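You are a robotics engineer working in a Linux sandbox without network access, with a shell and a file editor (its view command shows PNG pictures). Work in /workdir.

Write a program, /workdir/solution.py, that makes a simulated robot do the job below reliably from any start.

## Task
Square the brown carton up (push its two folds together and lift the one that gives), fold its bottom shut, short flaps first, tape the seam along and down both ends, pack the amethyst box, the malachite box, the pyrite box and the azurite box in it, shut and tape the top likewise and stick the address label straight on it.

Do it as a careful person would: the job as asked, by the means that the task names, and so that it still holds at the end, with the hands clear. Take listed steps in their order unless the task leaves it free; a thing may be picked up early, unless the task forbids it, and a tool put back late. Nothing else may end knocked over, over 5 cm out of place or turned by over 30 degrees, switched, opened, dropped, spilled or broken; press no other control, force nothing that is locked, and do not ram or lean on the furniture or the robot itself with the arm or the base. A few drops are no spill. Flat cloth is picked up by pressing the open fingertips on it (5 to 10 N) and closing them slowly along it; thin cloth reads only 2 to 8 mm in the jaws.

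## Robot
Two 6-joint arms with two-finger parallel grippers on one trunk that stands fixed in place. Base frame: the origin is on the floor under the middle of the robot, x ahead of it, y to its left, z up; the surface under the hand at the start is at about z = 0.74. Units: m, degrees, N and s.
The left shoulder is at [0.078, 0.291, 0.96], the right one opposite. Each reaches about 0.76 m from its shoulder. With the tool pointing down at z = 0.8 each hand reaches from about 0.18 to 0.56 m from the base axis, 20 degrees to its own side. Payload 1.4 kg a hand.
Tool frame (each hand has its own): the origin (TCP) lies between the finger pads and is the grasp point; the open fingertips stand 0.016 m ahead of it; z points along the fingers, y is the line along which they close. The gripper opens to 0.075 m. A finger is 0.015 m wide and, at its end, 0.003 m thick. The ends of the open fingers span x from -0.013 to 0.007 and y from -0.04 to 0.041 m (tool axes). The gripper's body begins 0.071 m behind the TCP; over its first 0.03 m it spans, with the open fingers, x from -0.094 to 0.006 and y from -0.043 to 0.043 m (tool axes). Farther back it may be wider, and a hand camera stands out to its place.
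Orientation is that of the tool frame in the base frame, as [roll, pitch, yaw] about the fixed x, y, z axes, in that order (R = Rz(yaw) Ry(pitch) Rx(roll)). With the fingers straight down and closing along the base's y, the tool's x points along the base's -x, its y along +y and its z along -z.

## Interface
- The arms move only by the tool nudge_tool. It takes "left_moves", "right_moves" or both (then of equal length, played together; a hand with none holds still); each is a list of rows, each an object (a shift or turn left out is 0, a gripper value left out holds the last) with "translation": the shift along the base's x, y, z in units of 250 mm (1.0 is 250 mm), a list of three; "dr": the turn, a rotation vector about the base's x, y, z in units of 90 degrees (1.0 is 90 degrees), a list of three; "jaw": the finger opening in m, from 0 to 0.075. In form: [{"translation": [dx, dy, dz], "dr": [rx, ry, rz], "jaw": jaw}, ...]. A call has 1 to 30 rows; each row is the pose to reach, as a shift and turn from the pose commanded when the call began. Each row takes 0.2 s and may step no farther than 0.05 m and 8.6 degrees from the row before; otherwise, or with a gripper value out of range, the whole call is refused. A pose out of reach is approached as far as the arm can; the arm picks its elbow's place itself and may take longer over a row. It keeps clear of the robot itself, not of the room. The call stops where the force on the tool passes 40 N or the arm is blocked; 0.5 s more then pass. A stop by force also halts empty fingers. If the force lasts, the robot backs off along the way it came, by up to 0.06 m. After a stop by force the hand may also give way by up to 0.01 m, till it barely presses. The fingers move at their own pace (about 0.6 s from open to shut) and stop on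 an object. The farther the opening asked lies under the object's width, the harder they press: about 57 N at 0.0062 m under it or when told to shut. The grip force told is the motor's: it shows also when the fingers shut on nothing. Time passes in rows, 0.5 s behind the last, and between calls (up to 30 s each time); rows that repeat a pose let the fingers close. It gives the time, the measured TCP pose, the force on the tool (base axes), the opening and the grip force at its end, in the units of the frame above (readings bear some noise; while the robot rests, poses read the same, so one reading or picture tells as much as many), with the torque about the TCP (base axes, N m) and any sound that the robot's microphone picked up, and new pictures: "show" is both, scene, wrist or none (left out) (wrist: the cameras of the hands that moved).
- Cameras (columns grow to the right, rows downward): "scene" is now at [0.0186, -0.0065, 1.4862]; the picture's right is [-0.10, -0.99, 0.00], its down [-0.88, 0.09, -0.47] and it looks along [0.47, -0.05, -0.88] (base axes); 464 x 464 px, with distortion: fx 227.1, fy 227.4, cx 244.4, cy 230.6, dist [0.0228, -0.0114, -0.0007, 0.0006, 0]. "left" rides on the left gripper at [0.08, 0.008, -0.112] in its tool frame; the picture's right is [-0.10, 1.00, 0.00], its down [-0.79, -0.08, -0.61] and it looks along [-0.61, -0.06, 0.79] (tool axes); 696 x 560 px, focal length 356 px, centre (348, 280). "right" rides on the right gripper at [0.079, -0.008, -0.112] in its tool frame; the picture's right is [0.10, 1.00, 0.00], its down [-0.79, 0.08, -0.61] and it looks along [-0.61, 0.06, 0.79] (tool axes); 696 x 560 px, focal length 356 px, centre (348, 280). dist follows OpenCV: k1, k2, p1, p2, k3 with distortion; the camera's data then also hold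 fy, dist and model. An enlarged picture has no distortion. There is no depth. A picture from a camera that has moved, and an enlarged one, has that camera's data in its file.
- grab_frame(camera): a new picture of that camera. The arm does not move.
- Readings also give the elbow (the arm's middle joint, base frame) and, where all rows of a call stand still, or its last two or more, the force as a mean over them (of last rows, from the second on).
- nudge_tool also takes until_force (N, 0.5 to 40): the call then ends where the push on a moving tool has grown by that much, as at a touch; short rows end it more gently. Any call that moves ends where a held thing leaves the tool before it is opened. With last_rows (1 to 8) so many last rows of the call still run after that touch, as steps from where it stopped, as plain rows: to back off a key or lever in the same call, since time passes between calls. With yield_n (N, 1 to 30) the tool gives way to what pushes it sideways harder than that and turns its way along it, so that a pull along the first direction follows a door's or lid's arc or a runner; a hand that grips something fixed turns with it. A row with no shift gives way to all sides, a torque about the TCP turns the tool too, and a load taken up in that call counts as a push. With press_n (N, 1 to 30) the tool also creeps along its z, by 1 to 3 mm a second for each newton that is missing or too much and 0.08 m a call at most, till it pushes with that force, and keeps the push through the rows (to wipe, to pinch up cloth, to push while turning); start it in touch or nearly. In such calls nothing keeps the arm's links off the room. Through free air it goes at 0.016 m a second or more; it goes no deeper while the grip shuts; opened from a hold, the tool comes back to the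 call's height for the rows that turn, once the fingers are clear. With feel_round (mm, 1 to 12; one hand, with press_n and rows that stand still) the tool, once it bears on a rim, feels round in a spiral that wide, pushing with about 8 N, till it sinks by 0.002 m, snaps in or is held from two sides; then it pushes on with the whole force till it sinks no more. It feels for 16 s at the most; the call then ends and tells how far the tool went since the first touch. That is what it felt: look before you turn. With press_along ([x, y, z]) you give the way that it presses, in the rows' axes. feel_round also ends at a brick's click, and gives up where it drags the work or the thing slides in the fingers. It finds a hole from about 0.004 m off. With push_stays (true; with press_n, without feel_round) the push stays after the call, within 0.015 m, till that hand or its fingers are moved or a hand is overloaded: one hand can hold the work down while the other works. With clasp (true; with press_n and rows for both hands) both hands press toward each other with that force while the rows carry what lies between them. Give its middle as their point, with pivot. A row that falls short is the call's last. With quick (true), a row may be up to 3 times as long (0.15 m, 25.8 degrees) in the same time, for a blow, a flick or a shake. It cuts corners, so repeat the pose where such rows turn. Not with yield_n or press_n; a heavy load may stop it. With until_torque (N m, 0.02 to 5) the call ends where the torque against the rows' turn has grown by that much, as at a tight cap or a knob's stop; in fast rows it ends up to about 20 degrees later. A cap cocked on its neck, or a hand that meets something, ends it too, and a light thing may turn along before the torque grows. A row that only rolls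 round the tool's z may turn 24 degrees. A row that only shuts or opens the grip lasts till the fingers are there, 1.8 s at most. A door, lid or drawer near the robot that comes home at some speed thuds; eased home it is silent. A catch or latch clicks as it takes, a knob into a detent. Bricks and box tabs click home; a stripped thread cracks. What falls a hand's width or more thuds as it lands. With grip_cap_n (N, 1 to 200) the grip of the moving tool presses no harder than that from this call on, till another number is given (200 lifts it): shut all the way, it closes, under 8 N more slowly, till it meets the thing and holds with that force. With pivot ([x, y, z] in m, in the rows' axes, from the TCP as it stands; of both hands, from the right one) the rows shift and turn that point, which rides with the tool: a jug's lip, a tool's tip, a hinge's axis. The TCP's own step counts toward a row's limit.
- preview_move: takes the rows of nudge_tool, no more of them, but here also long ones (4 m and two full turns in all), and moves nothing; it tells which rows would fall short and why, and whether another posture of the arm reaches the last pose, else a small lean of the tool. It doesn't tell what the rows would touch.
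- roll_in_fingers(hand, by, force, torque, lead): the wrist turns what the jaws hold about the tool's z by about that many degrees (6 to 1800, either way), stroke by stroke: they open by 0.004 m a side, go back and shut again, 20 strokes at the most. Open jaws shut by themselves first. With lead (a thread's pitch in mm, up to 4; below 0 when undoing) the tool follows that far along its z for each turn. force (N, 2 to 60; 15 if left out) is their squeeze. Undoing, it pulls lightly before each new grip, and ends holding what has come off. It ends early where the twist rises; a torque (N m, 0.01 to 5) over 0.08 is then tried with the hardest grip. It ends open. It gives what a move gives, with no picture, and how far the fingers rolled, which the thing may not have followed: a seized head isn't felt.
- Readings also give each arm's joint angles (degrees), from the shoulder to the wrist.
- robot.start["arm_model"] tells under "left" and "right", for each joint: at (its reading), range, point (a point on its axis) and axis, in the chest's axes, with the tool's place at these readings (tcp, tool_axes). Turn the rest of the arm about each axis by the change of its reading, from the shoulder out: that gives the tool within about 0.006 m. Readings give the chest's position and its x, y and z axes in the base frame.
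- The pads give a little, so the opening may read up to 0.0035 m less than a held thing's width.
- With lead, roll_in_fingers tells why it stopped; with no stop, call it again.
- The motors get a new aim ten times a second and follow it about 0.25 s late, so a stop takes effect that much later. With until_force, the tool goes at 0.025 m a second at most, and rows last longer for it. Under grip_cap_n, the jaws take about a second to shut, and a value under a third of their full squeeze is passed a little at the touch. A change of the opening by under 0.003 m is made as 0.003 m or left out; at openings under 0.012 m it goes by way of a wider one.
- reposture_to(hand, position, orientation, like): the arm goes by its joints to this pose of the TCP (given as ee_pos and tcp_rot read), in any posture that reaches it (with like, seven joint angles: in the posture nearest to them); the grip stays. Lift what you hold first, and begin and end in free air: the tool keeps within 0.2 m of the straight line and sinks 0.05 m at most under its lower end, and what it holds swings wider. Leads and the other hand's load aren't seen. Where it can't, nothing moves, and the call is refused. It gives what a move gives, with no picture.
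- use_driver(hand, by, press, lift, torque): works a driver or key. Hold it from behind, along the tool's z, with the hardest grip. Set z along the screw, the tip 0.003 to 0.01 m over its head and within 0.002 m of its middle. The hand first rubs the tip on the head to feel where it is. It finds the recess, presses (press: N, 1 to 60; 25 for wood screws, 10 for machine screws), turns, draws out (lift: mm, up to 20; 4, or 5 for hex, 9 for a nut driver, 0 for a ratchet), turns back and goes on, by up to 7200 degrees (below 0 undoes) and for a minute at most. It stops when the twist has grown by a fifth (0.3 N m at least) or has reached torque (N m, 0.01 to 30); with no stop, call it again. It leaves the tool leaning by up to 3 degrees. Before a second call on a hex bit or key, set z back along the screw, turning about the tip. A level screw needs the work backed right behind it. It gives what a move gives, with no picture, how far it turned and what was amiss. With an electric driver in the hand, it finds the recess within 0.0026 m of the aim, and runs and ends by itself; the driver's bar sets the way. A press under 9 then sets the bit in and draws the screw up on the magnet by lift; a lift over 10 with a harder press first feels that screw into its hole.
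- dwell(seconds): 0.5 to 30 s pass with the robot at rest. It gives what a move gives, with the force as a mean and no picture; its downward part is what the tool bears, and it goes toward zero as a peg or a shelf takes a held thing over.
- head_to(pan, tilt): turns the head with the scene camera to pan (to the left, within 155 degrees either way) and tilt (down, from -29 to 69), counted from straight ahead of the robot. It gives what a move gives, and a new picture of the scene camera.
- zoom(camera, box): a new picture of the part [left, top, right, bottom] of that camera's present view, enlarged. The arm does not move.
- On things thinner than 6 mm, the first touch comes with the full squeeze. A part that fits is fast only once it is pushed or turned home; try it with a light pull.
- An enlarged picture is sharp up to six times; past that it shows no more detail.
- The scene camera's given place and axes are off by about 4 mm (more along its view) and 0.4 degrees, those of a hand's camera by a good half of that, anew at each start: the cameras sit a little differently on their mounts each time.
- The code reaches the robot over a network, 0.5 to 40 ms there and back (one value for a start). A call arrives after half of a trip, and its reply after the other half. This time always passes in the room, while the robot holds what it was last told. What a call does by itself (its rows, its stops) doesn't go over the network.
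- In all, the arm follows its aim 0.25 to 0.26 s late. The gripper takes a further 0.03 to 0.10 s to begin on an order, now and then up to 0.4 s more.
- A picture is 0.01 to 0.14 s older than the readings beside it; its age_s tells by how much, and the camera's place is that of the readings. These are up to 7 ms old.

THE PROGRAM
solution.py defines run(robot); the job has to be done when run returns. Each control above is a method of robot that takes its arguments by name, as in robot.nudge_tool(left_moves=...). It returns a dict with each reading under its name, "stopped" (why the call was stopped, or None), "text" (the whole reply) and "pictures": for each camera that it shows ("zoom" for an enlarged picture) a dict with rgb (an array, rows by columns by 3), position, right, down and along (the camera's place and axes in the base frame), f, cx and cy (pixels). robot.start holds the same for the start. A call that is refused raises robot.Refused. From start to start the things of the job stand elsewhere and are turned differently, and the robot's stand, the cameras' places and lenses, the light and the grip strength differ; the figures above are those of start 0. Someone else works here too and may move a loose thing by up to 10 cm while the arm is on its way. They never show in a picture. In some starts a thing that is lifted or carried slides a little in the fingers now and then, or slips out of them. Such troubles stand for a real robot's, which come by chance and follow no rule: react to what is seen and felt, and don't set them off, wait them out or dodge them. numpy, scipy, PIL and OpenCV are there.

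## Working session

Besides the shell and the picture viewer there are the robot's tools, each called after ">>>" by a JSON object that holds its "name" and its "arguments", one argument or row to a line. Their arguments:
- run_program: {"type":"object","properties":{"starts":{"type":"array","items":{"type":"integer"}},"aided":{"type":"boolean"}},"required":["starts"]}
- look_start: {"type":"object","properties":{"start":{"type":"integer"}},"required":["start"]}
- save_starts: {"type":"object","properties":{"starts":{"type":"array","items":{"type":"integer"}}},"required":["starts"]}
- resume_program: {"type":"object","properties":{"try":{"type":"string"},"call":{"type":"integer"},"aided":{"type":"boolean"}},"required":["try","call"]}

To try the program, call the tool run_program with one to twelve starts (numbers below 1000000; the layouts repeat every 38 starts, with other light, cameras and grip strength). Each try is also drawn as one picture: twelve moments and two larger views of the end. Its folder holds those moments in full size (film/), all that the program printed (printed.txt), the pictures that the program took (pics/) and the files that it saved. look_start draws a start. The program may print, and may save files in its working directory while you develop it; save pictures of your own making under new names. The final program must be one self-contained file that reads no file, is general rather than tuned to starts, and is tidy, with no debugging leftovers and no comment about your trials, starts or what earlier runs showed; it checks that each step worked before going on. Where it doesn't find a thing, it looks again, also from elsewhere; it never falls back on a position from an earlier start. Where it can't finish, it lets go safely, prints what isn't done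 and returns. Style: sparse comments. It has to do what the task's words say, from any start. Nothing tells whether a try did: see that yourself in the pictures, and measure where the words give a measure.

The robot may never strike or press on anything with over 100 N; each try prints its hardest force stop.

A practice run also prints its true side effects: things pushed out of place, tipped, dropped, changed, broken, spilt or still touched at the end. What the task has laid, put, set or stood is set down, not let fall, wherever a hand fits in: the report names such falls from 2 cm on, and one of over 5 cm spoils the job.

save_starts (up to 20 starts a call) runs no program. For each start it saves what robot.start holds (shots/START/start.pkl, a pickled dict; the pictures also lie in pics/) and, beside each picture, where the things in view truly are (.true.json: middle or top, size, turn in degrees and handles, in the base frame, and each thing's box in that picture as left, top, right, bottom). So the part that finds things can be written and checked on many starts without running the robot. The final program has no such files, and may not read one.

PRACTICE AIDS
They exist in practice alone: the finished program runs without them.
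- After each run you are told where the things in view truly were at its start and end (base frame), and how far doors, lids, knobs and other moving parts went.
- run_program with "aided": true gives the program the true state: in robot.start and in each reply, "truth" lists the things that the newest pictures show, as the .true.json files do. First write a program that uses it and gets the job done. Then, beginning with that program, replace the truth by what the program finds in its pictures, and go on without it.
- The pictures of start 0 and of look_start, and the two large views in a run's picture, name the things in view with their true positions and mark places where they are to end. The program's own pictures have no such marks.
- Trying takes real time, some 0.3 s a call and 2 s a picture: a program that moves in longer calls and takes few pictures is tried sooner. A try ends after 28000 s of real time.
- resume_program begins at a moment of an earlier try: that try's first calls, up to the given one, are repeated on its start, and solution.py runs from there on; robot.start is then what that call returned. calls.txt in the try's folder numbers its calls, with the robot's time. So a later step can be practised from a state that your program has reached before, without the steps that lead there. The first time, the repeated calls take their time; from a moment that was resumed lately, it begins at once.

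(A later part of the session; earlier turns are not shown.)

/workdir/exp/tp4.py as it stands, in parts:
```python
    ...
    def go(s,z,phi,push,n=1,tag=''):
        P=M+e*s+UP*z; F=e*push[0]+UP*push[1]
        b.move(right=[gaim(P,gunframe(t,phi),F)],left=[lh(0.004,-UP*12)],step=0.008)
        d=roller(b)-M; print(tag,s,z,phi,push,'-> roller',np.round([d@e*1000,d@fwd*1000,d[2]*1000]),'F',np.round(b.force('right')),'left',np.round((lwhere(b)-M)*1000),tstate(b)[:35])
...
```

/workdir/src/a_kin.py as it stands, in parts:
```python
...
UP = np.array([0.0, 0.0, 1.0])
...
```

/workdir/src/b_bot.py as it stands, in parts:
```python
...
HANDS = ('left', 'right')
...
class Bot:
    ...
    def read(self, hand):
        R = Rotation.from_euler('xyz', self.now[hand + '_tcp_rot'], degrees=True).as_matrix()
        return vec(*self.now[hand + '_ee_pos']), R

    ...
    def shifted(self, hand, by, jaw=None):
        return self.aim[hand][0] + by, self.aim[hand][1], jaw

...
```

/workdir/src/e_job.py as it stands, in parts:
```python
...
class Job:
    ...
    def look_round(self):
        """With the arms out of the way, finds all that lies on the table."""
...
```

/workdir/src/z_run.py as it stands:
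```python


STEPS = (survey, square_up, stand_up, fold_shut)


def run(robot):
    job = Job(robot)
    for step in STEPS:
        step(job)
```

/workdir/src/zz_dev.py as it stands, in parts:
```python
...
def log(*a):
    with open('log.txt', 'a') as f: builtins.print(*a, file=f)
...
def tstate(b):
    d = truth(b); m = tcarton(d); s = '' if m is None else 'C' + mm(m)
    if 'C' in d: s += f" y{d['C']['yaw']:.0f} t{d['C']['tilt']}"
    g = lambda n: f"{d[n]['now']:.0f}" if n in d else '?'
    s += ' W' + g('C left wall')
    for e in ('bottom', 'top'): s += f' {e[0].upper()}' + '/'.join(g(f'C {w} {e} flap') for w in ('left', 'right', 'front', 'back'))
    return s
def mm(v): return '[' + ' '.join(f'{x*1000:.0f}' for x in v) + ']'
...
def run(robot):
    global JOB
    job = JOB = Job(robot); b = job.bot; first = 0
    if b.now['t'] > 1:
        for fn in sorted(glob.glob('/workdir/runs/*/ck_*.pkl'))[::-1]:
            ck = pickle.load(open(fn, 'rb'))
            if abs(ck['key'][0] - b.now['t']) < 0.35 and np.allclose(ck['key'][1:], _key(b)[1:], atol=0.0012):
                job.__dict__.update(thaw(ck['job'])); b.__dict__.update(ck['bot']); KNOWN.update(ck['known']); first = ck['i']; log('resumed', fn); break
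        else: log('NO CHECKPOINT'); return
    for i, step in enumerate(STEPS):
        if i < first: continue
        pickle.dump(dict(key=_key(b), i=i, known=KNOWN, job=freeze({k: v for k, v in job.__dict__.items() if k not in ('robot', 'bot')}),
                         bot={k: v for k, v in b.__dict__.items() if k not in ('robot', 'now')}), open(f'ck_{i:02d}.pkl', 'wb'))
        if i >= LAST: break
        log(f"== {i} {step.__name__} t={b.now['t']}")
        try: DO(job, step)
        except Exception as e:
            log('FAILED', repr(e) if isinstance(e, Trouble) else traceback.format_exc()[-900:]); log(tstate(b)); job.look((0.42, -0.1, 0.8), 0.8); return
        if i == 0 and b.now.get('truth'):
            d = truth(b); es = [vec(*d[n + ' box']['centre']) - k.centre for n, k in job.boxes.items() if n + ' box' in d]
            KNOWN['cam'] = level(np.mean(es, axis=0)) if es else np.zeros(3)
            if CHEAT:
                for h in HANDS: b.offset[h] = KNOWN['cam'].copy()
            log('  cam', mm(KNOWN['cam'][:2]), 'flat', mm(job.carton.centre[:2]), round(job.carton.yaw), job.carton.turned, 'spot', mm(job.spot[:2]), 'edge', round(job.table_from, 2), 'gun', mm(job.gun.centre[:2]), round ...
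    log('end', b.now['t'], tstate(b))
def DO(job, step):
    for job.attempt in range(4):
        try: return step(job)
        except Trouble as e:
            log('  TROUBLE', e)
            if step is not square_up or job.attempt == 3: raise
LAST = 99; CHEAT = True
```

```bash
cd /workdir && cat src/f_open.py src/g_flaps.py
```

```text
# ------------------------------------------------------ opening the carton

class Folds:
    """Fingertips at both folds of the flat carton.

    It only gives to a push between its two layers. At the fold that stays, closed tips on the table meet that
    height; at the other, the hand leans with its fingers a little apart, one on the table and one at the fold.
    """
    JAW = 0.012

    def __init__(self, bot, carton, along, lean=26):
        self.bot, self.carton, self.along, self.lean = bot, carton, along, lean
        self.stay, self.lift = ('right', 'left') if carton.turned else ('left', 'right')
        self.side = SIDE[self.stay]
        self.across = carton.right * self.side
        self.foot = carton.place((along, 0, TABLE)) - self.across * 0.175
        self.at = {self.stay: vec(-0.003, -0.003 * self.side, 0.016), self.lift: vec(-0.003, (self.JAW / 2 + 0.003) * self.side, 0.016)}
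        self.floor = {self.stay: 0.003, self.lift: 0.008}

    def points(self, angle, out=0.0):
        fold = self.foot + self.across * (0.21 + 0.14 * cos(angle) + out) + UP * 0.14 * sin(angle)
        return {self.stay: self.foot - self.across * out + UP * self.floor[self.stay], self.lift: fold + UP * self.floor[self.lift]}

    def pose(self, hand, P, side, force):
        return self.bot.pose(hand, P, down(self.carton.yaw, 0, -side * SIDE[hand]), self.JAW * (hand == self.lift), self.at[hand], force)

    def goal(self, angle, force=0.0, out=0.0, up=0.0, bear=0.0):
        P = self.points(angle, out)
        push = unit(P[self.stay] - P[self.lift]) * force - UP * bear * 0.6 * (angle == 0)
        return {self.stay: self.pose(self.stay, P[self.stay] + UP * up, np.interp(angle, (30, 80), (26, 34)), self.across * force - UP * bear),
                self.lift: self.pose(self.lift, P[self.lift] + UP * up, self.lean, push)}

    def span(self):
        return np.linalg.norm(self.bot.point('left', self.at['left']) - self.bot.point('right', self.at['right']))

    def balls(self):
        balls = [self.bot.balls(h, pose) for h, pose in self.goal(0, out=0.02).items()]
        return np.vstack([m for m, _ in balls]), np.concatenate([r for _, r in balls])

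    def reach(self):
        return min(room(h, pose) for angle, force, up in ((0, 0, 0.04), (10, 20, 0), (92, 4, 0))
                   for h, pose in self.goal(angle, force, up=up).items())


def between(a, b, t):
    return replace(a, centre=a.centre + (b.centre - a.centre) * t, yaw=a.yaw + (b.yaw - a.yaw) * t)


def opened(flat):
    return replace(flat, centre=flat.centre + flat.right * (0.07 if flat.turned else -0.07), stance='lying')


def plan_folds(job):
    """Where the flat is best opened, and the balls that fill the room which this takes."""
    bot, flat, fixed = job.bot, job.carton, job.blocks(job.carton, *job.boxes.values())
    side = -1 if flat.turned else 1
    ideal = job.spot + vec(0.02, -0.03 - 0.07 * side, 0)
    rim = dots(rectangle(0.118, 0.177, TABLE + 0.005), 0.025)[0]
    leaning = np.array([(x, (0.18 + d) * side, TABLE + d) for x in np.linspace(-0.118, 0.118, 9) for d in (0.015, 0.033, 0.055, 0.075)])

    def rate(there, along):
        folds = Folds(bot, there, along)
        clasp = Clasp(opened(there).middle + there.ahead * -0.026 * side, there.yaw, -22 if side > 0 else 6).goal(bot, out=0.025, up=0.03)
        card = np.vstack([between(flat, there, t).place(rim) for t in (0.35, 0.7, 1)] + [there.place(leaning)])
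        middles, radii = folds.balls()
        balls = np.vstack([middles, card]), np.r_[radii, np.full(len(card), -0.006)]
        reach = min(folds.reach(), *(room(h, pose) + 4 for h, pose in clasp.items()))
        cost = (sum(gap(*balls, box.blocks()) < 0.012 for box in job.boxes.values())
                + 300 * max(0, 0.016 - gap(*balls, fixed)) + 0.3 * max(0, 10 - reach)
                + 100 * max(0, job.table_from + 0.07 - min(there.centre[0], folds.foot[0] + 0.045))
                + 4 * apart(there.centre, ideal) + 0.01 * abs(there.yaw) + 3 * abs(along) + 0.4 * (there is not flat))
        return cost, folds, balls
    places = [flat] + [replace(flat, centre=ideal + vec(x, y, 0), yaw=yaw) for x in np.arange(-0.08, 0.061, 0.02)
                       for y in np.arange(-0.1, 0.101, 0.02) for yaw in (-12, 0, 12)]
    return min((rate(there, along) for there in places for along in (-0.035, 0)), key=lambda r: r[0])[1:]


def on_flat(bot, flat, force=np.zeros(3), up=0.0):
    """Closed fingertips on top of the flat carton."""
    goal = {}
    for h, s in SIDE.items():
        P = flat.place((-0.03, 0.075 * s, TABLE + 0.013 + up))
        more = np.clip((apart(P, (0.06, 0.3 * s)) - 0.45) * 8, 0, 1)
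        goal[h] = bot.pose(h, P, down(0, 8 + 12 * more, -(22 + 6 * more) * s), 0, vec(0, 0, 0.016), force)
    return goal


def slide_flat(job, there):
    bot, flat = job.bot, job.carton
    job.travel(on_flat(bot, flat, up=0.03))
    bot.settle(*HANDS)
    press = -UP * 4
    drag = press + (there.centre - flat.centre) / max(apart(there.centre, flat.centre), 0.02) * 3.5
    bot.go(on_flat(bot, flat), on_flat(bot, flat, press), step=0.008)
    bot.go(*[on_flat(bot, between(flat, there, t), drag) for t in np.linspace(0, 1, 5)], step=0.01)
    bot.go(on_flat(bot, there, press / 2), on_flat(bot, there), on_flat(bot, there, up=0.04), step=0.01)
    job.carton = there


def come_to_folds(job):
    """Makes room, slides the flat to its place and brings the hands over its folds."""
    for _ in range(4):
        folds, balls = plan_folds(job)
        if clear_boxes(job, balls):
            continue
        for _ in range(3):
            if job.carton.differs(folds.carton, 0.009, 4):
                slide_flat(job, folds.carton)
            job.travel(folds.goal(0, out=0.02, up=0.06))
            job.bot.settle(*HANDS)
            job.carton, score = fit(job.look(level(job.carton.centre, 0.76), 0.55), job.carton, 0.04, 10)
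            if score < 0.42 or not job.carton.differs(folds.carton, 0.011, 5):
                break
        if score >= 0.42 and job.boxes_stay():
            return Folds(job.bot, job.carton, folds.along, (26, 24, 28, 22, 27)[job.attempt % 5])
        job.look_round()
    raise Trouble('there is no room to open the carton')


def push_open(job):
    bot, folds = job.bot, come_to_folds(job)
    stay, lift = folds.stay, folds.lift

    def give_up(why, *angles):
        bot.go(*[folds.goal(a, 6, bear=2) for a in angles], folds.goal(0), folds.goal(0, out=0.015), step=0.012)
        raise Trouble(why)
    bot.go(folds.goal(0, out=0.02, up=0.012), hold=1)
    bot.go(folds.goal(0, out=0.02, up=-0.008), step=0.007)
    felt = {h: bot.point(h, folds.at[h])[2] - TABLE for h in HANDS}
    if any(felt[h] > folds.floor[h] + 0.007 + 0.002 * job.attempt for h in HANDS):
        raise Trouble('something lies under the fingers')
    folds.floor = felt
    bot.go(folds.goal(0, 2, bear=2.5), folds.goal(0, 5, bear=3), folds.goal(0, 8, bear=5), step=0.008)
    flat = folds.span()
    for angle, force, bear in ((5, 14, 5), (6, 20 + min(job.attempt, 3), 5), (16, 17, 4), (30, 12, 3), (45, 8, 2)):
        if folds.span() < 0.312 - 0.0005 * angle:
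            give_up('a finger slipped off its fold')
        bot.go(folds.goal(angle, force, bear=bear), step=0.012, turn=4)
    if flat - folds.span() < 0.012:
        give_up('the carton did not open', 30, 15, 0)
    bot.go(*[folds.goal(angle, force, bear=2) for angle, force in ((60, 6), (75, 5), (92, 4))], step=0.012, turn=4)
    job.carton = opened(job.carton)

    # Leaned well past square for a while, the creases spring back to square.
    def corner(angle, force, up=0.0):
        return {lift: folds.pose(lift, folds.points(angle)[lift] + UP * up, np.interp(angle, (92, 125), (folds.lean, 12)),
                                 -(UP + folds.across * 0.35 * (angle < 125)) * force)}
    bot.go(corner(94, 5), step=0.01)
    bot.go({stay: folds.goal(92, out=0.012)[stay]}, {stay: folds.goal(92, out=0.025, up=0.05)[stay]})
    job.park(stay)
    bot.go(*[corner(angle, 6) for angle in (105, 120, 132, 140)], step=0.012)
    bot.wait(10)
    bot.go(corner(125, 3), corner(110, 0, 0.002), corner(95, 0, 0.004), corner(85, 0, 0.008), corner(80, 0, 0.05), step=0.012)


def square_up(job):
    if job.carton.stance == 'flat':
        push_open(job)
    job.park()
    job.see_carton()


@dataclass(frozen=True, eq=False)
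class Clasp:
    """Closed fingertips on both end walls.

    pitch turns the hands about the line between them. The right one is set off by askew and the left one
    against it, so that their push shears the carton.
    """
    point: np.ndarray
    yaw: float
    pitch: float = 0.0
    askew: tuple = (0, 0, 0)

    def goal(self, bot, force=0.0, out=0.0, up=0.0, bear=0.0):
        goal, turn = {}, rot(UP, self.yaw)
        for h, s in SIDE.items():
            P = self.point + turn @ (EY * (LENGTH / 2 + 0.0025 + out) - self.askew) * s + UP * up
            goal[h] = bot.pose(h, P, turn @ rot(EY, self.pitch) @ down(0, 0, -32 * s), 0, vec(0, -0.003 * s, 0.015),
                               turn @ EY * -s * force + UP * bear)
        return goal


def take_by_ends(job, grip, force, **how):
    """Clasps the carton at a point that is counted from its middle."""
    def clasp():
        return Clasp(job.carton.middle + rot(UP, job.carton.yaw) @ grip, job.carton.yaw, **how)
    bot = job.bot
    job.hover(lambda: clasp().goal(bot, out=0.025), 0.03)
    bot.go(clasp().goal(bot, out=0.02))
    bot.settle(*HANDS)
    bot.go(clasp().goal(bot), clasp().goal(bot, force), step=0.008)
    return clasp()


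def let_go(bot, clasp):
    bot.go(clasp.goal(bot), clasp.goal(bot, out=0.025), step=0.01)
    bot.go(clasp.goal(bot, out=0.045, up=0.03))


def tip_over(job, grip, askew=(0, 0, 0), **state):
    """Lifts the carton off its middle, so that it swings a quarter turn, and sets it down on the work spot."""
    bot, force, turn = job.bot, 3.5, rot(EY, -90 * np.sign(grip[0]))
    first, last = (-22, 6) if grip[0] < 0 else (6, -26)
    start = take_by_ends(job, grip, force, pitch=first, askew=askew)
    job.carton = replace(job.carton, centre=job.spot, yaw=0, skew=0, **state)
    end = Clasp(job.carton.middle + turn @ grip, 0, last, turn @ askew)
    top = end.point[2] + 0.03
    over = Clasp(level((start.point + end.point) / 2, top), start.yaw / 2, first, (askew + 2 * end.askew) / 3)
    bot.go(over.goal(bot, force, bear=0.35), end.goal(bot, force, up=0.03, bear=0.35), step=0.007, turn=3)
    bot.go(end.goal(bot, force, up=0.012, bear=0.35), end.goal(bot, force), step=0.008)
    let_go(bot, end)
    job.see_carton()


def stand_up(job):
    """The fingertips bear against the creases, which would let the carton sag."""
    job.front_is_near = not job.carton.turned
    way = 1 if job.front_is_near else -1
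    tip_over(job, EX * -0.026 * way, UP * 0.007 * way, stance='bottom up')
    straighten(job)


def turn_upright(job):
    tip_over(job, vec(-0.042, 0, -0.01), stance='lying')
    tip_over(job, EX * -0.03, stance='upright', flaps=UNFOLDED)
    job.front_is_near = not job.front_is_near
    straighten(job)


def straighten(job):
    """Slides the standing carton back to the work spot, and square, where it has drifted."""
    for _ in range(3):
        skew = job.carton.skew
        if not job.carton.differs(Thing(job.spot, 0), 0.018, 7) and -5 < skew < 8:
            return
        askew = EX * (0.022 if skew < -3 else -0.006 if skew > 6 else 0.007 * (job.carton.stance == 'bottom up'))
        take_by_ends(job, np.zeros(3), 3, askew=askew)
        job.carton = replace(job.carton, centre=job.spot, yaw=0, skew=0)
        there = Clasp(job.carton.middle, 0, askew=askew)
        job.bot.go(there.goal(job.bot, 3), step=0.01, turn=3)
        let_go(job.bot, there)
        job.see_carton()


def cheeks(bot, M, yaw, force=0.0, out=0.0):
    """Closed fingertips on both long walls, for any yaw from 0 to -180."""
    def through(*values):
        return np.interp(-yaw, (0, 90, 180), values)
    more = max(0, M[0] - 0.39) * 250
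    axes = {'left': down(through(0, -10, 0), through(33, 18, 25 + more), through(-33, -35, -47)),
            'right': down(0, through(5 + more, 10, 33), 33)}
    return {h: bot.pose(h, M - heading(yaw) * SIDE[h] * (WIDTH / 2 + 0.008 + out) - UP * 0.018, axes[h], 0,
                        force=heading(yaw) * SIDE[h] * force) for h in HANDS}


def turn_round(job):
    """Turns the shut carton end for end."""
    bot = job.bot
    job.hover(lambda: cheeks(bot, job.carton.at(), job.carton.yaw, out=0.025), 0.045)
    M, yaw = job.carton.at(), job.carton.yaw
    there = level(job.spot, M[2])
    bot.go(cheeks(bot, M, yaw, out=0.025))
    bot.settle(*HANDS)
    bot.go(cheeks(bot, M, yaw), cheeks(bot, M, yaw, 3), step=0.012)
    bot.go(*[cheeks(bot, M + (there - M) * t, yaw + (-190 - yaw) * t, 3) for t in np.linspace(0, 1, 30)[1:]], turn=7)
    free = cheeks(bot, there, -190, out=0.02)
    bot.go(free, {h: raised(pose, 0.045) for h, pose in free.items()}, step=0.015)
    job.front_is_near = not job.front_is_near
    job.carton = replace(job.carton, centre=job.spot, yaw=10)
    job.park()
    job.see_carton(wide=True)
    straighten(job)


# ------------------------------------------------------------------- flaps

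def short_flaps(bot, carton, angle, force):
    """The inner fingertip of each open hand on its short flap."""
    goal, reach = {}, np.interp(angle, (30, 80), (0.056, 0.046))
    for h in HANDS:
        s = SIDE[h]
        inward = carton.right * s
        way, push = inward * sin(angle) + UP * cos(angle), inward * cos(angle) - UP * sin(angle)
        R = down(carton.yaw, 14, -s * np.interp(angle, (30, 110), (24, 4)))
        goal[h] = bot.pose(h, carton.at(-s * LENGTH / 2, -0.022, -0.004) + way * reach - push * 0.006, R, 0.075,
                           vec(-0.003, -s * 0.039, 0.013), push * force)
    return goal


def fold_short_flaps(job):
    """Folds both in and nips each to its wall for a while, which sets the crease so far that they stay down."""
    bot = job.bot
    job.hover(lambda: short_flaps(bot, job.carton, -25, 0), 0.03)
    carton = job.carton

    def nip(depth, jaw, force):
        return {h: bot.pose(h, carton.at(-SIDE[h] * 0.102, -0.022, -depth), down(carton.yaw, 14, -4 * SIDE[h]), jaw, force=-UP * force)
                for h in HANDS}
    bot.go(short_flaps(bot, carton, -20, 0))
    bot.settle(*HANDS)
    bot.go(*[short_flaps(bot, carton, a, f) for a, f in ((-5, 0), (5, 2), (20, 3.5), (40, 4), (60, 4.5), (80, 4.5), (100, 4), (125, 4))], step=0.01)
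    for jaw in (0.055, 0.03, 0.014):
        bot.go(nip(0.036, jaw, 2), hold=2, grip_cap_n=12)
    bot.wait(12)
    bot.go(nip(0.03, 0.075, 1), hold=3)
    bot.go(*[short_flaps(bot, carton, a, 0) for a in (110, 90, 70)], step=0.008)
    bot.go({h: bot.shifted(h, UP * 0.06) for h in HANDS})
    job.carton = replace(carton, flaps=(0, 98, 0, 98))


def long_flaps(carton, angle):
    """For each hand the place of its fingertip, its axes and the way that it pushes: left the near flap, right the far one."""
    reach, thick = np.interp(angle, (50, 90), (0.057, 0.05)), np.interp(angle, (0, 90), (0.010, 0.006))
    more = max(0, carton.centre[0] - 0.39) * 250
    touch = {}
    for h, lean in (('left', 12), ('right', 10 + more)):
        s = SIDE[h]
        inward = carton.ahead * s
        way, push = inward * sin(angle) + UP * cos(angle), inward * cos(angle) - UP * sin(angle)
        hinge = carton.at(-s * np.interp(angle, (50, 85), (0, 0.012)), -s * WIDTH / 2)
        touch[h] = hinge + way * reach - push * thick, down(carton.yaw, lean, -33 * s), push
    return touch


def fold_long_flaps(job):
    bot = job.bot
    force = {h: 0.0 for h in HANDS}

    def goal(angle, share=1.0):
        return {h: bot.pose(h, P, R, 0, force=push * force[h] * share) for h, (P, R, push) in long_flaps(job.carton, angle).items()}
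    job.hover(lambda: goal(-22), 0.04)
    bot.go(goal(-20))
    bot.settle(*HANDS)
    for angle, least in ((-5, 0), (3, 2), (12, 4), (24, 5), (36, 5), (48, 5), (60, 5), (75, 5), (90, 5)):
        force = {h: max(force[h], least) for h in HANDS}
        for _ in range(3):
            bot.go(goal(angle), step=0.012)
            lag = {h: (P - bot.point(h)) @ push for h, (P, _, push) in long_flaps(job.carton, angle).items()}
            if angle > 0:
                force = {h: np.clip(force[h] + 100 * lag[h], 0, 11) for h in HANDS}
            if max(lag.values()) < 0.008:
                break
        if max(lag.values()) > 0.024:
            bot.go(goal(0, 0.3), goal(-20, 0), step=0.01)
            raise Trouble('the long flaps catch on the short ones')
    bot.wait(12)
    bot.go(goal(80, 0.7), goal(65, 0.3), goal(50, 0), goal(30, 0), step=0.008)
    bot.go({h: bot.shifted(h, UP * 0.04) for h in HANDS})
    job.carton = replace(job.carton, flaps=(54, 98, 54, 98))


def fold_shut(job):
    fold_short_flaps(job)
    job.see_carton()
    straighten(job)
    fold_long_flaps(job)
    job.park()
    job.see_carton()
    straighten(job)
```

```bash
cd /workdir && cat src/d_eye.py src/h_boxes.py; cat tools/build.py tools/logs.sh tools/mv.sh tools/ck.py
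```

```text
# ------------------------------------------------------------------ vision

class Picture:
    """An undistorted picture; shade holds balls (middles, radii) that may hide things in it."""

    def __init__(self, data, shade=None):
        self.eye = vec(*data['position'])
        self.axes = np.array([data['right'], data['down'], data['along']], float)
        self.f, self.cx, self.cy = data['f'], data['cx'], data['cy']
        self.rgb = data['rgb'].astype(np.float32)
        self.shade = shade
        self.slopes = {}
        log = np.log(cv2.GaussianBlur(self.rgb, (0, 0), 0.8) + 4)
        red, yellow, light = log[..., 0] - log[..., 1], log[..., 1] - log[..., 2], log[..., 1]
        wood = (red > 0.04) & (red < 0.4) & (yellow > 0.17) & (yellow < 0.62) & (light > 3.8)
        wood = wood if wood.mean() > 0.02 else light > 0
        # Wood and card set the white balance: grey things come out at 0, 0.
        self.red = red - np.median(red[wood]) + 0.19
        self.yellow = yellow - np.median(yellow[wood]) + 0.35
        self.light = light - np.median(light[wood])

    def pixel(self, P):
        d = (np.asarray(P) - self.eye) @ self.axes.T
        z = np.maximum(d[..., 2], 1e-3)
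        return np.stack([self.cx + self.f * d[..., 0] / z, self.cy + self.f * d[..., 1] / z], axis=-1)

    def point(self, pixels, z):
        pixels = np.asarray(pixels, float)
        u, v = (pixels[..., 0] - self.cx) / self.f, (pixels[..., 1] - self.cy) / self.f
        ray = np.stack([u, v, np.ones_like(u)], axis=-1) @ self.axes
        return self.eye + ray * ((z - self.eye[2]) / np.minimum(ray[..., 2], -1e-3))[..., None]

    def scale(self, P):
        return self.f / max((np.asarray(P) - self.eye) @ self.axes[2], 0.05)

    def sample(self, image, P):
        uv = self.pixel(P).astype(np.float32)
        flat = uv.reshape(-1, uv.shape[-2], 2)
        out = np.concatenate([cv2.remap(image, flat[i:i + 30000], None, cv2.INTER_LINEAR) for i in range(0, len(flat), 30000)])
        return out.reshape(uv.shape[:-1] + image.shape[2:])

    def shows(self, P, parts=()):
        """Which points are inside the picture and hidden neither by the arms nor by these cuboids."""
        uv = self.pixel(P)
        seen = (uv > 3).all(axis=1) & (uv < np.array(self.rgb.shape[1::-1]) - 4).all(axis=1)
        sight = self.eye - P
        if self.shade is not None:
            middles, radii = self.shade
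            d = middles[None] - P[:, None]
            t = np.clip(np.einsum('nmk,nk->nm', d, sight) / (sight ** 2).sum(axis=1)[:, None], 0, 1)
            seen &= (np.linalg.norm(d - t[..., None] * sight[:, None], axis=2) > radii).all(axis=1)
        for centre, half, R in parts:
            start, way, half = (P - centre) @ R, sight @ R + 1e-12, np.maximum(half - 0.0004, 1e-5)
            t0, t1 = (-half - start) / way, (half - start) / way
            seen &= np.maximum(np.minimum(t0, t1).max(axis=1), 0) >= np.maximum(t0, t1).min(axis=1)
        return seen

    def edges(self, blur):
        """The colour structure tensor, scaled so that a step of any width reads as its height."""
        blur = round(max(blur, 0.7) * 2) / 2
        if blur not in self.slopes:
            tones = np.dstack([self.light, 0.8 * self.yellow, 2.5 * (self.red - 0.45 * self.yellow)]).astype(np.float32)
            tones = cv2.GaussianBlur(tones, (0, 0), blur) * np.float32(2.5 * np.hypot(blur, 1.1))
            gy, gx = np.gradient(tones, axis=(0, 1))
            self.slopes[blur] = np.dstack([(gx * gx).sum(axis=2), (gx * gy).sum(axis=2), (gy * gy).sum(axis=2)])
        return self.slopes[blur]

    def mask(self, colour):
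        r, y, light = self.red, self.yellow, self.light
        return {'amethyst': lambda: (y < -0.16) & (r > 0.06),
                'azurite': lambda: (y < -0.2) & (r < -0.08) & (r < -0.25 * y - 0.16),
                'malachite': lambda: (r < -0.18) & (y > 0.06),
                'pyrite': lambda: (y > 0.52) & (r < 0.3 * y),
                'red': lambda: (r > 0.5) & (y < 0.4 * r),
                'white': lambda: (np.hypot(r, y) < 0.15) & (light > -0.15)}[colour]()


def blobs(mask, least):
    contours = cv2.findContours(mask.astype(np.uint8), cv2.RETR_EXTERNAL, cv2.CHAIN_APPROX_NONE)[0]
    return [c[:, 0] for c in contours if len(c) >= least]


def footprint(pic, outline, z):
    """Middle, yaw, length and width of the least rectangle round an outline that lies at this height."""
    (x, y), (a, b), yaw = cv2.minAreaRect(pic.point(outline, z)[:, :2].astype(np.float32) * 1000)
    return vec(x, y, 0) / 1000, wrap(yaw + 90 * (b > a), 180), max(a, b) / 1000, min(a, b) / 1000


def cuboid_edges(centre, half, R):
    corners = centre + (CORNERS * half) @ R.T
    return [(corners[i], corners[j]) for i, j in itertools.combinations(range(8), 2)
            if np.abs(CORNERS[i] - CORNERS[j]).sum() == 2 and np.linalg.norm(corners[i] - corners[j]) > 0.006]


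def dots(lines, pitch):
    """Points along the lines, and the direction at each."""
    points, ways = [], []
    for p, q in lines:
        n = max(1, round(np.linalg.norm(q - p) / pitch))
        points.append(p + np.outer((np.arange(n) + 0.5) / n, q - p))
        ways.append(np.tile(unit(q - p), (n, 1)))
    return np.vstack(points), np.vstack(ways)


def outline(pic, thing, pitch, chosen=slice(None)):
    """Dots on those edges of a thing that the picture can show, in the thing's own axes."""
    parts = thing.parts()
    points, ways = dots([e for part in parts[chosen] for e in cuboid_edges(*part)] + thing.marks(), pitch)
    seen = pic.shows(thing.place(points), [(thing.place(c), half, rot(UP, thing.yaw) @ R) for c, half, R in parts])
    return points[seen], ways[seen]


def evidence(pic, P, ways, blur, shifts):
    """For each shift, how well (0 to 1) the picture has edges along the ways at the points."""
    along = pic.pixel(P + ways * 0.002) - pic.pixel(P)
    tx, ty = (along / np.linalg.norm(along, axis=1, keepdims=True)).T
    J = pic.sample(pic.edges(blur * pic.scale(P.mean(axis=0))), P[None] + shifts[:, None])
    across = J[..., 0] * ty * ty - 2 * J[..., 1] * tx * ty + J[..., 2] * tx * tx
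    step = np.sqrt(np.maximum(across - 2 * (J[..., 0] + J[..., 2] - across), 0))
    return (step / (step + 0.1)).mean(axis=1)


def fit(pic, thing, reach=0.012, swing=6.0, rise=0.0):
    """Shifts and turns a thing till its edges match the picture; gives it with its score."""
    size = max(np.linalg.norm(half[:2]) for _, half, _ in thing.bulk())
    score = 0.0
    for step in (size / 30, size / 80, size / 250):
        points, ways = outline(pic, thing, size / 12)
        if len(points) < 12:
            return thing, 0.0
        turn = np.degrees(step / size) * 1.3
        line, lift, yaws = (np.arange(-np.ceil(a / b), np.ceil(a / b) + 0.5) * b
                            for a, b in ((reach, step), (rise, step * 2), (swing, turn)))
        shifts = np.stack(np.meshgrid(line, line, lift), axis=-1).reshape(-1, 3)
        scores = np.array([evidence(pic, thing.centre + points @ rot(UP, thing.yaw + a).T,
                                    ways @ rot(UP, thing.yaw + a).T, step * 0.7, shifts) for a in yaws])
        i, j = np.unravel_index(scores.argmax(), scores.shape)
        thing, score = replace(thing, centre=thing.centre + shifts[j], yaw=thing.yaw + yaws[i]), scores[i, j]
        reach, swing, rise = step * 1.2, turn * 1.2, rise and step * 2
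    return thing, score


def best_fit(tries, least):
    thing, score = max(tries, key=lambda t: t[1], default=(None, 0))
    return thing if score >= least else None


def on_table(P):
    return 0.12 < P[0] < 0.8 and -0.8 < P[1] < 0.62


def find_flat(pics):
    """The flat carton, by the two dark slots between its upper flaps."""
    tries = []
    for pic in pics:
        size = int(0.011 * pic.scale((0.4, -0.15, TABLE))) | 1
        dark = cv2.morphologyEx(pic.light, cv2.MORPH_BLACKHAT, np.ones((size, size), np.uint8))
        for slot in blobs((dark > 0.3) & (pic.yellow > 0.15), 30):
            middle, yaw, length, width = footprint(pic, slot, TABLE + 0.011)
            if 0.04 < length < 0.085 and width < 0.012 and on_table(middle):
                for end, turned in itertools.product((1, -1), (False, True)):
                    centre = middle - rot(UP, yaw) @ vec(0.082 * end, -0.035 if turned else 0.035, 0)
                    tries.append(fit(pic, Carton(centre, yaw, 'flat', turned), 0.012, 4))
    return best_fit(tries, 0.4)


def find_box(pics, name, rise=0.0):
    tries = []
    for pic in pics:
        lid = cv2.morphologyEx(pic.mask(name).astype(np.uint8), cv2.MORPH_CLOSE, np.ones((5, 5), np.uint8))
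        for blob in blobs(lid, 60):
            middle, yaw, length, width = footprint(pic, blob, TABLE + BOX[2] - 0.004)
            if 0.045 < length < 0.095 and 0.03 < width < 0.075 and on_table(middle):
                tries += [fit(pic, Box(middle, yaw + a), 0.009, 14, rise) for a in ((0, 90) if length < width * 1.15 else (0,))]
    return best_fit(tries, 0.45)


def find_label(pics):
    tries = []
    for pic in pics:
        size = int(0.018 * pic.scale((0.55, 0.15, LABEL_Z))) | 1
        kernel = cv2.getStructuringElement(cv2.MORPH_ELLIPSE, (size, size))
        paper = np.zeros(pic.light.shape, np.uint8)
        cv2.fillPoly(paper, blobs(pic.mask('white'), 60), 1)
        for blob in blobs(cv2.morphologyEx(paper, cv2.MORPH_OPEN, kernel), 60):
            middle, yaw, length, width = footprint(pic, blob, LABEL_Z)
            if abs(length - LABEL[0]) < 0.02 and abs(width - LABEL[1]) < 0.03 and on_table(middle):
                tries.append(fit(pic, Label(middle, yaw), 0.012, 6))
    return best_fit(tries, 0.5)


def find_gun(pics):
    """The tape gun, by its red hub and its red handle."""
    tries = []
    for pic in pics:
        reds = blobs(cv2.morphologyEx(pic.mask('red').astype(np.uint8), cv2.MORPH_OPEN, np.ones((7, 7), np.uint8)), 60)
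        hubs = [f[0] for f in (footprint(pic, r, 0.795) for r in reds) if 0.055 < f[3] and f[2] < 0.09]
        handles = [f[0] for f in (footprint(pic, r, GUN_Z) for r in reds) if 0.1 < f[2] < 0.17 and f[3] < 0.06]
        for hub, handle in itertools.product(hubs, handles):
            if abs(apart(hub, handle) - apart(ROLL, HANDLE)) < 0.025:
                yaw = yaw_of(hub - handle) - yaw_of(ROLL - HANDLE)
                tries.append(fit(pic, Gun(hub - rot(UP, yaw) @ ROLL, yaw), 0.006, 5))
    return best_fit(tries, 0.3)


def find_tip(pic, P, R):
    """The tip of the dark, closed fingers that are thought to end at P."""
    size = int(0.003 * pic.scale(P)) | 1
    dark = cv2.morphologyEx(((pic.light < -0.6) & (pic.yellow < 0.2)).astype(np.uint8), cv2.MORPH_OPEN, np.ones((size, size), np.uint8))
    way = unit(pic.pixel(P + R[:, 2] * 0.01) - pic.pixel(P))
    fingers = max(blobs(dark, 60), default=None,
                  key=lambda blob: cv2.pointPolygonTest(blob, tuple(pic.pixel(P - R[:, 2] * 0.06).astype(np.float32)), True))
    if fingers is None:
        return None
    fingers = fingers[np.linalg.norm(fingers - pic.pixel(P), axis=1) < 0.04 * pic.scale(P)]
    end = fingers[fingers @ way > np.max(fingers @ way, initial=-1e9) - 0.003 * pic.scale(P)]
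    seen = pic.point(end.mean(axis=0), P[2]) if len(end) else None
    return seen if seen is not None and apart(seen, P) < 0.03 else None


def fit_flaps(pic, carton, which=(NEAR, FAR, RIGHT, LEFT)):
    """Finds the angles of the upper flaps, one after the other."""
    for k in which:
        def score(angle):
            trial = replace(carton, flaps=carton.flaps[:k] + (angle,) + carton.flaps[k + 1:])
            points, ways = outline(pic, trial, 0.008, slice(3 * k + 1, 3 * k + 2))
            if len(points) < 5:
                return 0
            match = evidence(pic, trial.place(points), ways @ rot(UP, trial.yaw).T, 0.001, np.zeros((1, 3)))[0]
            return (match - 0.2) * np.sqrt(len(points))
        angle = max(np.arange(-12, 93 if k in (NEAR, FAR) else 118, 2.0), key=score)
        carton = replace(carton, flaps=carton.flaps[:k] + (angle,) + carton.flaps[k + 1:])
    return carton


def find_carton(pic, guess, wide):
    carton, score = fit(pic, guess, 0.11 if wide else 0.025, 45 if wide else 12)
    if guess.stance != 'upright' and guess.flaps[NEAR] < 30:
        for skews, reach, swing in ((np.arange(-24, 25, 8), 0.008, 8), (np.arange(-3, 4, 3), 0.003, 2)):
            carton, score = max((fit(pic, replace(carton, skew=carton.skew + a), reach, swing) for a in skews), key=lambda t: t[1])
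    return replace(carton, yaw=wrap(carton.yaw, 180)) if score > 0.3 else None


# ------------------------------------------------------------------- boxes

GRIP_AT = vec(0, 0, 0.008)
GRIP_Z = TABLE + BOX[2] - 0.009


@dataclass(frozen=True)
class Grip:
    """A way to take a box; turn is counted from fingers that close across its width."""
    hand: str
    turn: float
    lean: float = 0.0
    side: float = 0.0

    @property
    def span(self):
        return BOX[1] if self.turn % 180 == 0 else BOX[0]

    def pose(self, bot, box, back=0.0, jaw=None, force=None):
        R = down(box.yaw + self.turn, self.lean, self.side)
        return bot.pose(self.hand, box.place(UP * GRIP_Z) - unit(R[:, 2] - UP) * back, R, jaw, GRIP_AT, force)

    def margin(self, bot, box, blocks):
        """Above 0 where the hand can reach the box so and keeps clear of the blocks."""
        poses = [self.pose(bot, box, back, min(self.span + 0.022, 0.075)) for back in (0, 0.055)]
        reach = min(room(self.hand, pose) for pose in poses)
        if reach < 0:
            return reach - 100
        return min(reach - 5, 1000 * min(gap(*bot.balls(self.hand, pose), blocks) for pose in poses) - 6)


PACKING_GRIPS = [Grip('left', turn, lean) for turn in (0, 180) for lean in (0, 8, -8)]
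OTHER_GRIPS = [Grip(hand, turn, lean, side) for hand in HANDS for turn in (0, 180, 90, -90)
               for lean in (0, 15, -15, 30, -30, 42) for side in (0, 12, -12, 22, -22)]


def best_grip(bot, box, blocks, grips):
    def merit(grip):
        return min(grip.margin(bot, box, blocks), 4) - abs(grip.lean) / 15 - abs(grip.side) / 8 - (grip.hand == 'right') - (grip.span > 0.05)
    return max(grips, key=merit)


def take_box(job, name, grips):
    """Lifts a box, with the hand's own camera for the last of the way; gives the grip."""
    bot = job.bot
    for _ in range(3):
        box = job.boxes[name]
        grip = best_grip(bot, box, job.blocks(box), grips)
        hand, jaw = grip.hand, min(grip.span + 0.022, 0.075)
        if grip.margin(bot, box, job.blocks(box)) < -6:
            raise Trouble(f'the {name} box cannot be reached')
        job.park(*(h for h in HANDS if h != hand))
        job.travel({hand: grip.pose(bot, box, 0.055, jaw)})
        bot.settle(hand)
        seen = find_box([job.look_from(hand)], name, rise=0.012)
        if seen is not None:
            seen = replace(seen, yaw=box.yaw + wrap(seen.yaw - box.yaw, 180))
            if not seen.differs(box, 0.025, 15):
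                break
        job.look_round()
    else:
        raise Trouble(f'the {name} box does not stay put')
    bot.go({hand: grip.pose(bot, seen, 0.028, jaw)})
    bot.settle(hand)
    bot.go({hand: grip.pose(bot, seen, 0, jaw)}, step=0.01)
    bot.settle(hand)
    bot.grip(hand, 0, rows=7, grip_cap_n=12)
    if abs(bot.width(hand) - grip.span) > 0.007:
        bot.grip(hand, jaw)
        raise Trouble(f'the {name} box is not in the fingers')
    R = grip.pose(bot, seen)[1]
    corners = np.array([(x, y, z) for x in (-0.02, 0.02) for y in (-0.011, 0.011) for z in (-0.013, -0.003)])
    bot.load[hand] = (np.column_stack([corners @ rot(UP, seen.yaw).T @ R + GRIP_AT, np.full(8, 0.014)]),)
    del job.boxes[name]
    bot.go({hand: grip.pose(bot, seen, 0.055)}, step=0.012)
    return grip


def check_held(job, grip):
    if abs(job.bot.width(grip.hand) - grip.span) > 0.007:
        raise Trouble('a box slipped from the fingers')


def free_place(job, name, balls):
    """A place for a box where it is out of the way and easy to take."""
    bot, box = job.bot, job.boxes[name]
    blocks = job.blocks(box) + room_for_work(job)
    pic = job.look((0.4, 0.22, TABLE), 0.62)
    plain = cv2.blur(((np.abs(pic.light) < 0.55) & (np.abs(pic.yellow - 0.35) < 0.2)).astype(np.float32), (3, 3))
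    patch = np.array([(x, y, TABLE) for x in np.linspace(-0.04, 0.04, 7) for y in np.linspace(-0.04, 0.04, 7)])
    grip = best_grip(bot, box, job.blocks(box), OTHER_GRIPS)

    def cost(trial):
        ground = trial.place(patch)
        nearest = min(distance(trial.centre, other) for other in (job.label, job.gun, *job.boxes.values()) if other is not box)
        if trial.centre[0] < job.table_from + 0.03 or nearest < 0.06 or in_the_way(job, trial, balls, blocks, 0.008):
            return np.inf
        seen = ground[pic.shows(ground, job.blocks())]
        return (apart(trial.centre, (0.36, 0.2)) + 2 * max(0, 0.08 - nearest) + 0.02 * max(0, 3 - grip.margin(bot, trial, job.blocks(box)))
                + (1 - pic.sample(plain, seen).mean() if len(seen) > 20 else 0.2))
    return min((Box(vec(x, y, 0), yaw) for x in np.arange(0.22, 0.55, 0.025) for y in np.arange(0.05, 0.43, 0.025)
                for yaw in (-grip.turn + a for a in (0, -45))), key=cost)


def room_for_work(job):
    return Carton(job.spot, 0, 'upright').blocks()


def in_the_way(job, box, balls, blocks, spare=0.0):
    return (gap(*balls, box.blocks()) < 0.012 + spare or distance(job.spot, box) < 0.145 + spare
            or max(grip.margin(job.bot, box, blocks) for grip in PACKING_GRIPS) < spare * 400)


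def move_box(job, name, there):
    bot = job.bot
    grip = take_box(job, name, [g for g in OTHER_GRIPS if g.margin(bot, there, job.blocks(job.boxes[name])) > -3] or OTHER_GRIPS)
    hand = grip.hand
    job.travel({hand: grip.pose(bot, there, 0.055)}, pace=0.025)
    check_held(job, grip)
    bot.go({hand: grip.pose(bot, there, 0.012)}, {hand: grip.pose(bot, there, 0, force=-UP * 3)}, step=0.008)
    bot.load[hand] = ()
    bot.grip(hand, min(grip.span + 0.02, 0.075))
    bot.go({hand: grip.pose(bot, there, 0.06)}, step=0.015)
    job.boxes[name] = there


def clear_boxes(job, balls=(np.zeros((1, 3)), 0.0)):
    """Moves the boxes that lie in the way, or where they could not be taken for packing; tells whether there were any."""
    moved = False
    for name in sorted(job.boxes, key=lambda n: apart(job.boxes[n].centre, (0.06, 0.3))):
        if in_the_way(job, job.boxes[name], balls, job.label.blocks() + room_for_work(job)):
            job.park()
            move_box(job, name, free_place(job, name, balls))
            moved = True
    if moved:
        job.look_round()
    return moved
#!/usr/bin/env python3
# build.py            final program;   build.py dev [python lines...]   with the dev hooks
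import sys,glob
parts=[f for f in sorted(glob.glob('/workdir/src/*.py')) if len(sys.argv)>1 or 'zz_' not in f]
s=''.join(open(f).read() for f in parts)+''.join(a+'\n' for a in sys.argv[2:])
compile(s,'solution.py','exec')
open('/workdir/solution.py','w').write(s)
print('built',len(s.splitlines()),'lines')
#!/bin/bash
# logs.sh [run number] : logs of the newest run (env W width, G grep -v pattern)
cd /workdir/runs; n=${1:-$(ls | tail -1 | cut -d_ -f1)}
for d in ${n}_*; do echo "##### $d"; grep -v "${G:-^XXX}" $d/log.txt | cut -c1-${W:-150}; tail -5 $d/printed.txt 2>/dev/null | grep -v '^$' | cut -c1-200; done
#!/bin/bash
# mv.sh [run_start] : compact moves
cd /workdir/runs; d=${1:-$(ls | tail -1)}
awk '{ $2=substr($2,1,12); print}' $d/moves.txt | sed -e 's/ e\[[^]]*\]//g' | cut -c1-${W:-150}
#!/usr/bin/env python3
# ck.py RUN : call numbers at which the steps begin
import sys,re
d='/workdir/runs/'+sys.argv[1]; calls=[(int(l.split()[0]),float(l.split()[1])) for l in open(d+'/calls.txt') if l[:1].isdigit()]
out=[]
for l in open(d+'/log.txt'):
    m=re.match(r'== (\d+) (\w+) t=([\d.]+)',l)
    if m and float(m[3])>0: t=float(m[3]); out.append(f"{m[1]} {m[2]}:{max((c for c in calls if abs(c[1]-t)<=min(abs(k[1]-t) for k in calls)+1e-6),key=lambda c:c[0])[0]}")
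print(' | '.join(out),'| last',calls[-1])
```

```bash
cd /workdir && python3 - <<'E'
import re
s=open('src/z_run.py').read().replace("STEPS = (survey, square_up, stand_up, fold_shut)","STEPS = (survey, calibrate, square_up, stand_up, fold_shut)")
open('src/z_run.py','w').write(s)
s=open('src/zz_dev.py').read()
s=s.replace("    log('end', b.now['t'], tstate(b))","        if step is calibrate: log('  offsets', *[mm(b.offset[h]) for h in HANDS])\n    log('end', b.now['t'], tstate(b))")
s=s.replace("CHEAT = True","CHEAT = False")
s=s.replace("            if step is not square_up or job.attempt == 3: raise","            if step is not square_up or job.attempt == 3: raise\n            job.bot.go({h: job.bot.shifted(h, UP * 0.05) for h in HANDS}); job.look_round()")
open('src/zz_dev.py','w').write(s)
E
python3 tools/build.py dev; cat exp/tp0.py exp/tp4.py; ls exp runs | tr '\n' ' '
```

```text
built 1513 lines

ROLLER=vec(0.142,-0.051,0); ROLL=vec(0.037,0.0075,0); WEIGHT=4.5; COM=vec(0.02,-0.005,-0.003)
GB=(vec(-0.055,-0.017,0.0),down(0,12)@rot(UP,180)); GA=(vec(-0.07,-0.017,0.0),down(0,20))
def gunframe(t,phi):
    d=-UP; gx=cs(phi)*d+sn(phi)*t; gy=sn(phi)*d-cs(phi)*t
    return np.column_stack([gx,gy,np.cross(gx,gy)])
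def held(P,G,g=GB): return P+G@(g[0]-ROLLER),G@g[1]
def roller(b,g=GB):
    p,R=b.read('right'); G=R@g[1].T
    return p-G@(g[0]-ROLLER)
def gaim(P,G,push=(0,0,0),g=GB,w=WEIGHT):
    p,R=held(P,G,g); f=vec(*push)
    return loaded('right',p,R,f+UP*w,np.cross(P-p,f)+np.cross(P+G@(COM-ROLLER)-p,UP*w))
def gunst(b,tag):
    g=T(b,'red tape gun')
    print(f'[{tag}]','roller',np.round(roller(b)*1000),'F',np.round(b.force('right')),g and (g['centre'],g['yaw'],g['tilt']),tstate(b)[:75],b.now.get('stopped') or '')
def carton(b,end='bottom'):
    H={w:vec(*T(b,f'brown carton {w} {end} flap')['pivot']) for w in ('front','back')}
    fwd=unit((H['back']-H['front'])*vec(1,1,0)); return (H['back']+H['front'])/2,fwd,np.cross(fwd,UP)

def run(robot):
    b=Bot(robot); restore(b,'041_start4'); C=(0.42,-0.2,0.9)
    M,fwd,e=carton(b); fwd,e=-fwd,-e; print(M,fwd); t=-e
    b.swing(right=gaim(M+e*0.22+UP*0.1,gunframe(t,5)))
    b.move(right=[gaim(M+e*0.145-UP*0.04,gunframe(t,5))]); gunst(b,'ready')
    lh=lambda z,F: (*loaded('left',*pt(M-e*0.03+UP*z,down(-55,35),(-0.003,0,0.015)),vec(*F)),0.04)
    b.swing(left=lh(0.05,(0,0,0))); b.settle('left'); b.move(left=[lh(0.005,(0,0,0)),lh(0.004,-UP*12)],step=0.015)
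    def go(s,z,phi,push,n=1,tag=''):
        P=M+e*s+UP*z; F=e*push[0]+UP*push[1]
        b.move(right=[gaim(P,gunframe(t,phi),F)],left=[lh(0.004,-UP*12)],step=0.008)
        d=roller(b)-M; print(tag,s,z,phi,push,'-> roller',np.round([d@e*1000,d@fwd*1000,d[2]*1000]),'F',np.round(b.force('right')),'left',np.round((lwhere(b)-M)*1000),tstate(b)[:35])
    w=0.109+RR; top=0.004+RR
    go(w,-0.04,5,(-1,0)); go(w,-0.04,5,(-3,0)); go(w,-0.025,5,(-3,0)); go(w,-0.01,5,(-3,0)); go(w,-0.002,5,(-2.5,0));
    go(0.109+RR*0.7,0.004+RR*0.7,5,(-1,-2)); go(0.109,top,5,(0,-4)); go(0.07,top,5,(0,-5)); go(0.07,top+0.02,5,(0,0)); 
    b.move(right=[gaim(M+e*0.2+UP*0.1,gunframe(t,5))],left=[lh(0.004,(0,0,0)),lh(0.05,(0,0,0))])
    gun_down(b)
    b.swing(right=viewpose(M+e*0.26-fwd*0.1+UP*0.06,M+e*0.11+fwd*0.02-UP*0.07)); wsnap(b,'right',M+e*0.11-UP*0.04,150); snap(b,C,70,'',True)
exp: cl1.py cl2.py fl1.py fl2.py fl3.py fl4.py fl5.py fl6.py fl7.py fold.py fr.py gr1.py gr2.py gr3.py gr4.py gr5.py gun0.py gun1.py gun2.py gun3.py hf1.py hk1.py hk2.py lb1.py lb2.py op0.py op1.py op2.py op3.py shape.py sq1.py sq2.py sq3.py sq4.py st0.py st1.py st2.py survey.py tp0.py tp1.py tp2.py tp3.py tp4.py tp5.py yw0.py yw1.py  runs: 002_start1 004_start0 005_start18 006_start14 006_start7 007_start18 008_start18 009_start25 010_start25 011_start25 012_start4 013_start4 014_start4 015_start4 016_start4 017_start4 018_start4 019_start4 020_start4 021_start4 022_start4 023_start4 024_start4 025_start4 026_start4 027_start4 028_start4 029_start4 030_start4 031_start4 032_start4 033_start4 034_start4 034_start45 035_start4 036_start4 037_start4 038_start4 039_start4 040_start4 041_start4 042_start4 043_start4 044_start4 045_start4 046_start4 047_start4 048_start0 048_start1 048_start2 048_start3 049_start4 050_start4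 051_start0 051_start4 051_start7 052_start7 053_start0 054_start4 055_start0 055_start4 055_start7 056_start4 057_start4 058_start4 059_start4 060_start4 061_start4 062_start4 063_start4 064_start4 065_start4 066_start4 066_start7 067_start1 067_start4 067_start7 068_start1 068_start7 069_start1 070_start1 070_start7 071_start1 071_start7 072_start27 072_start4 073_start4 074_start28 074_start4 075_start25 075_start4 076_start10 076_start4 077_start10 
```

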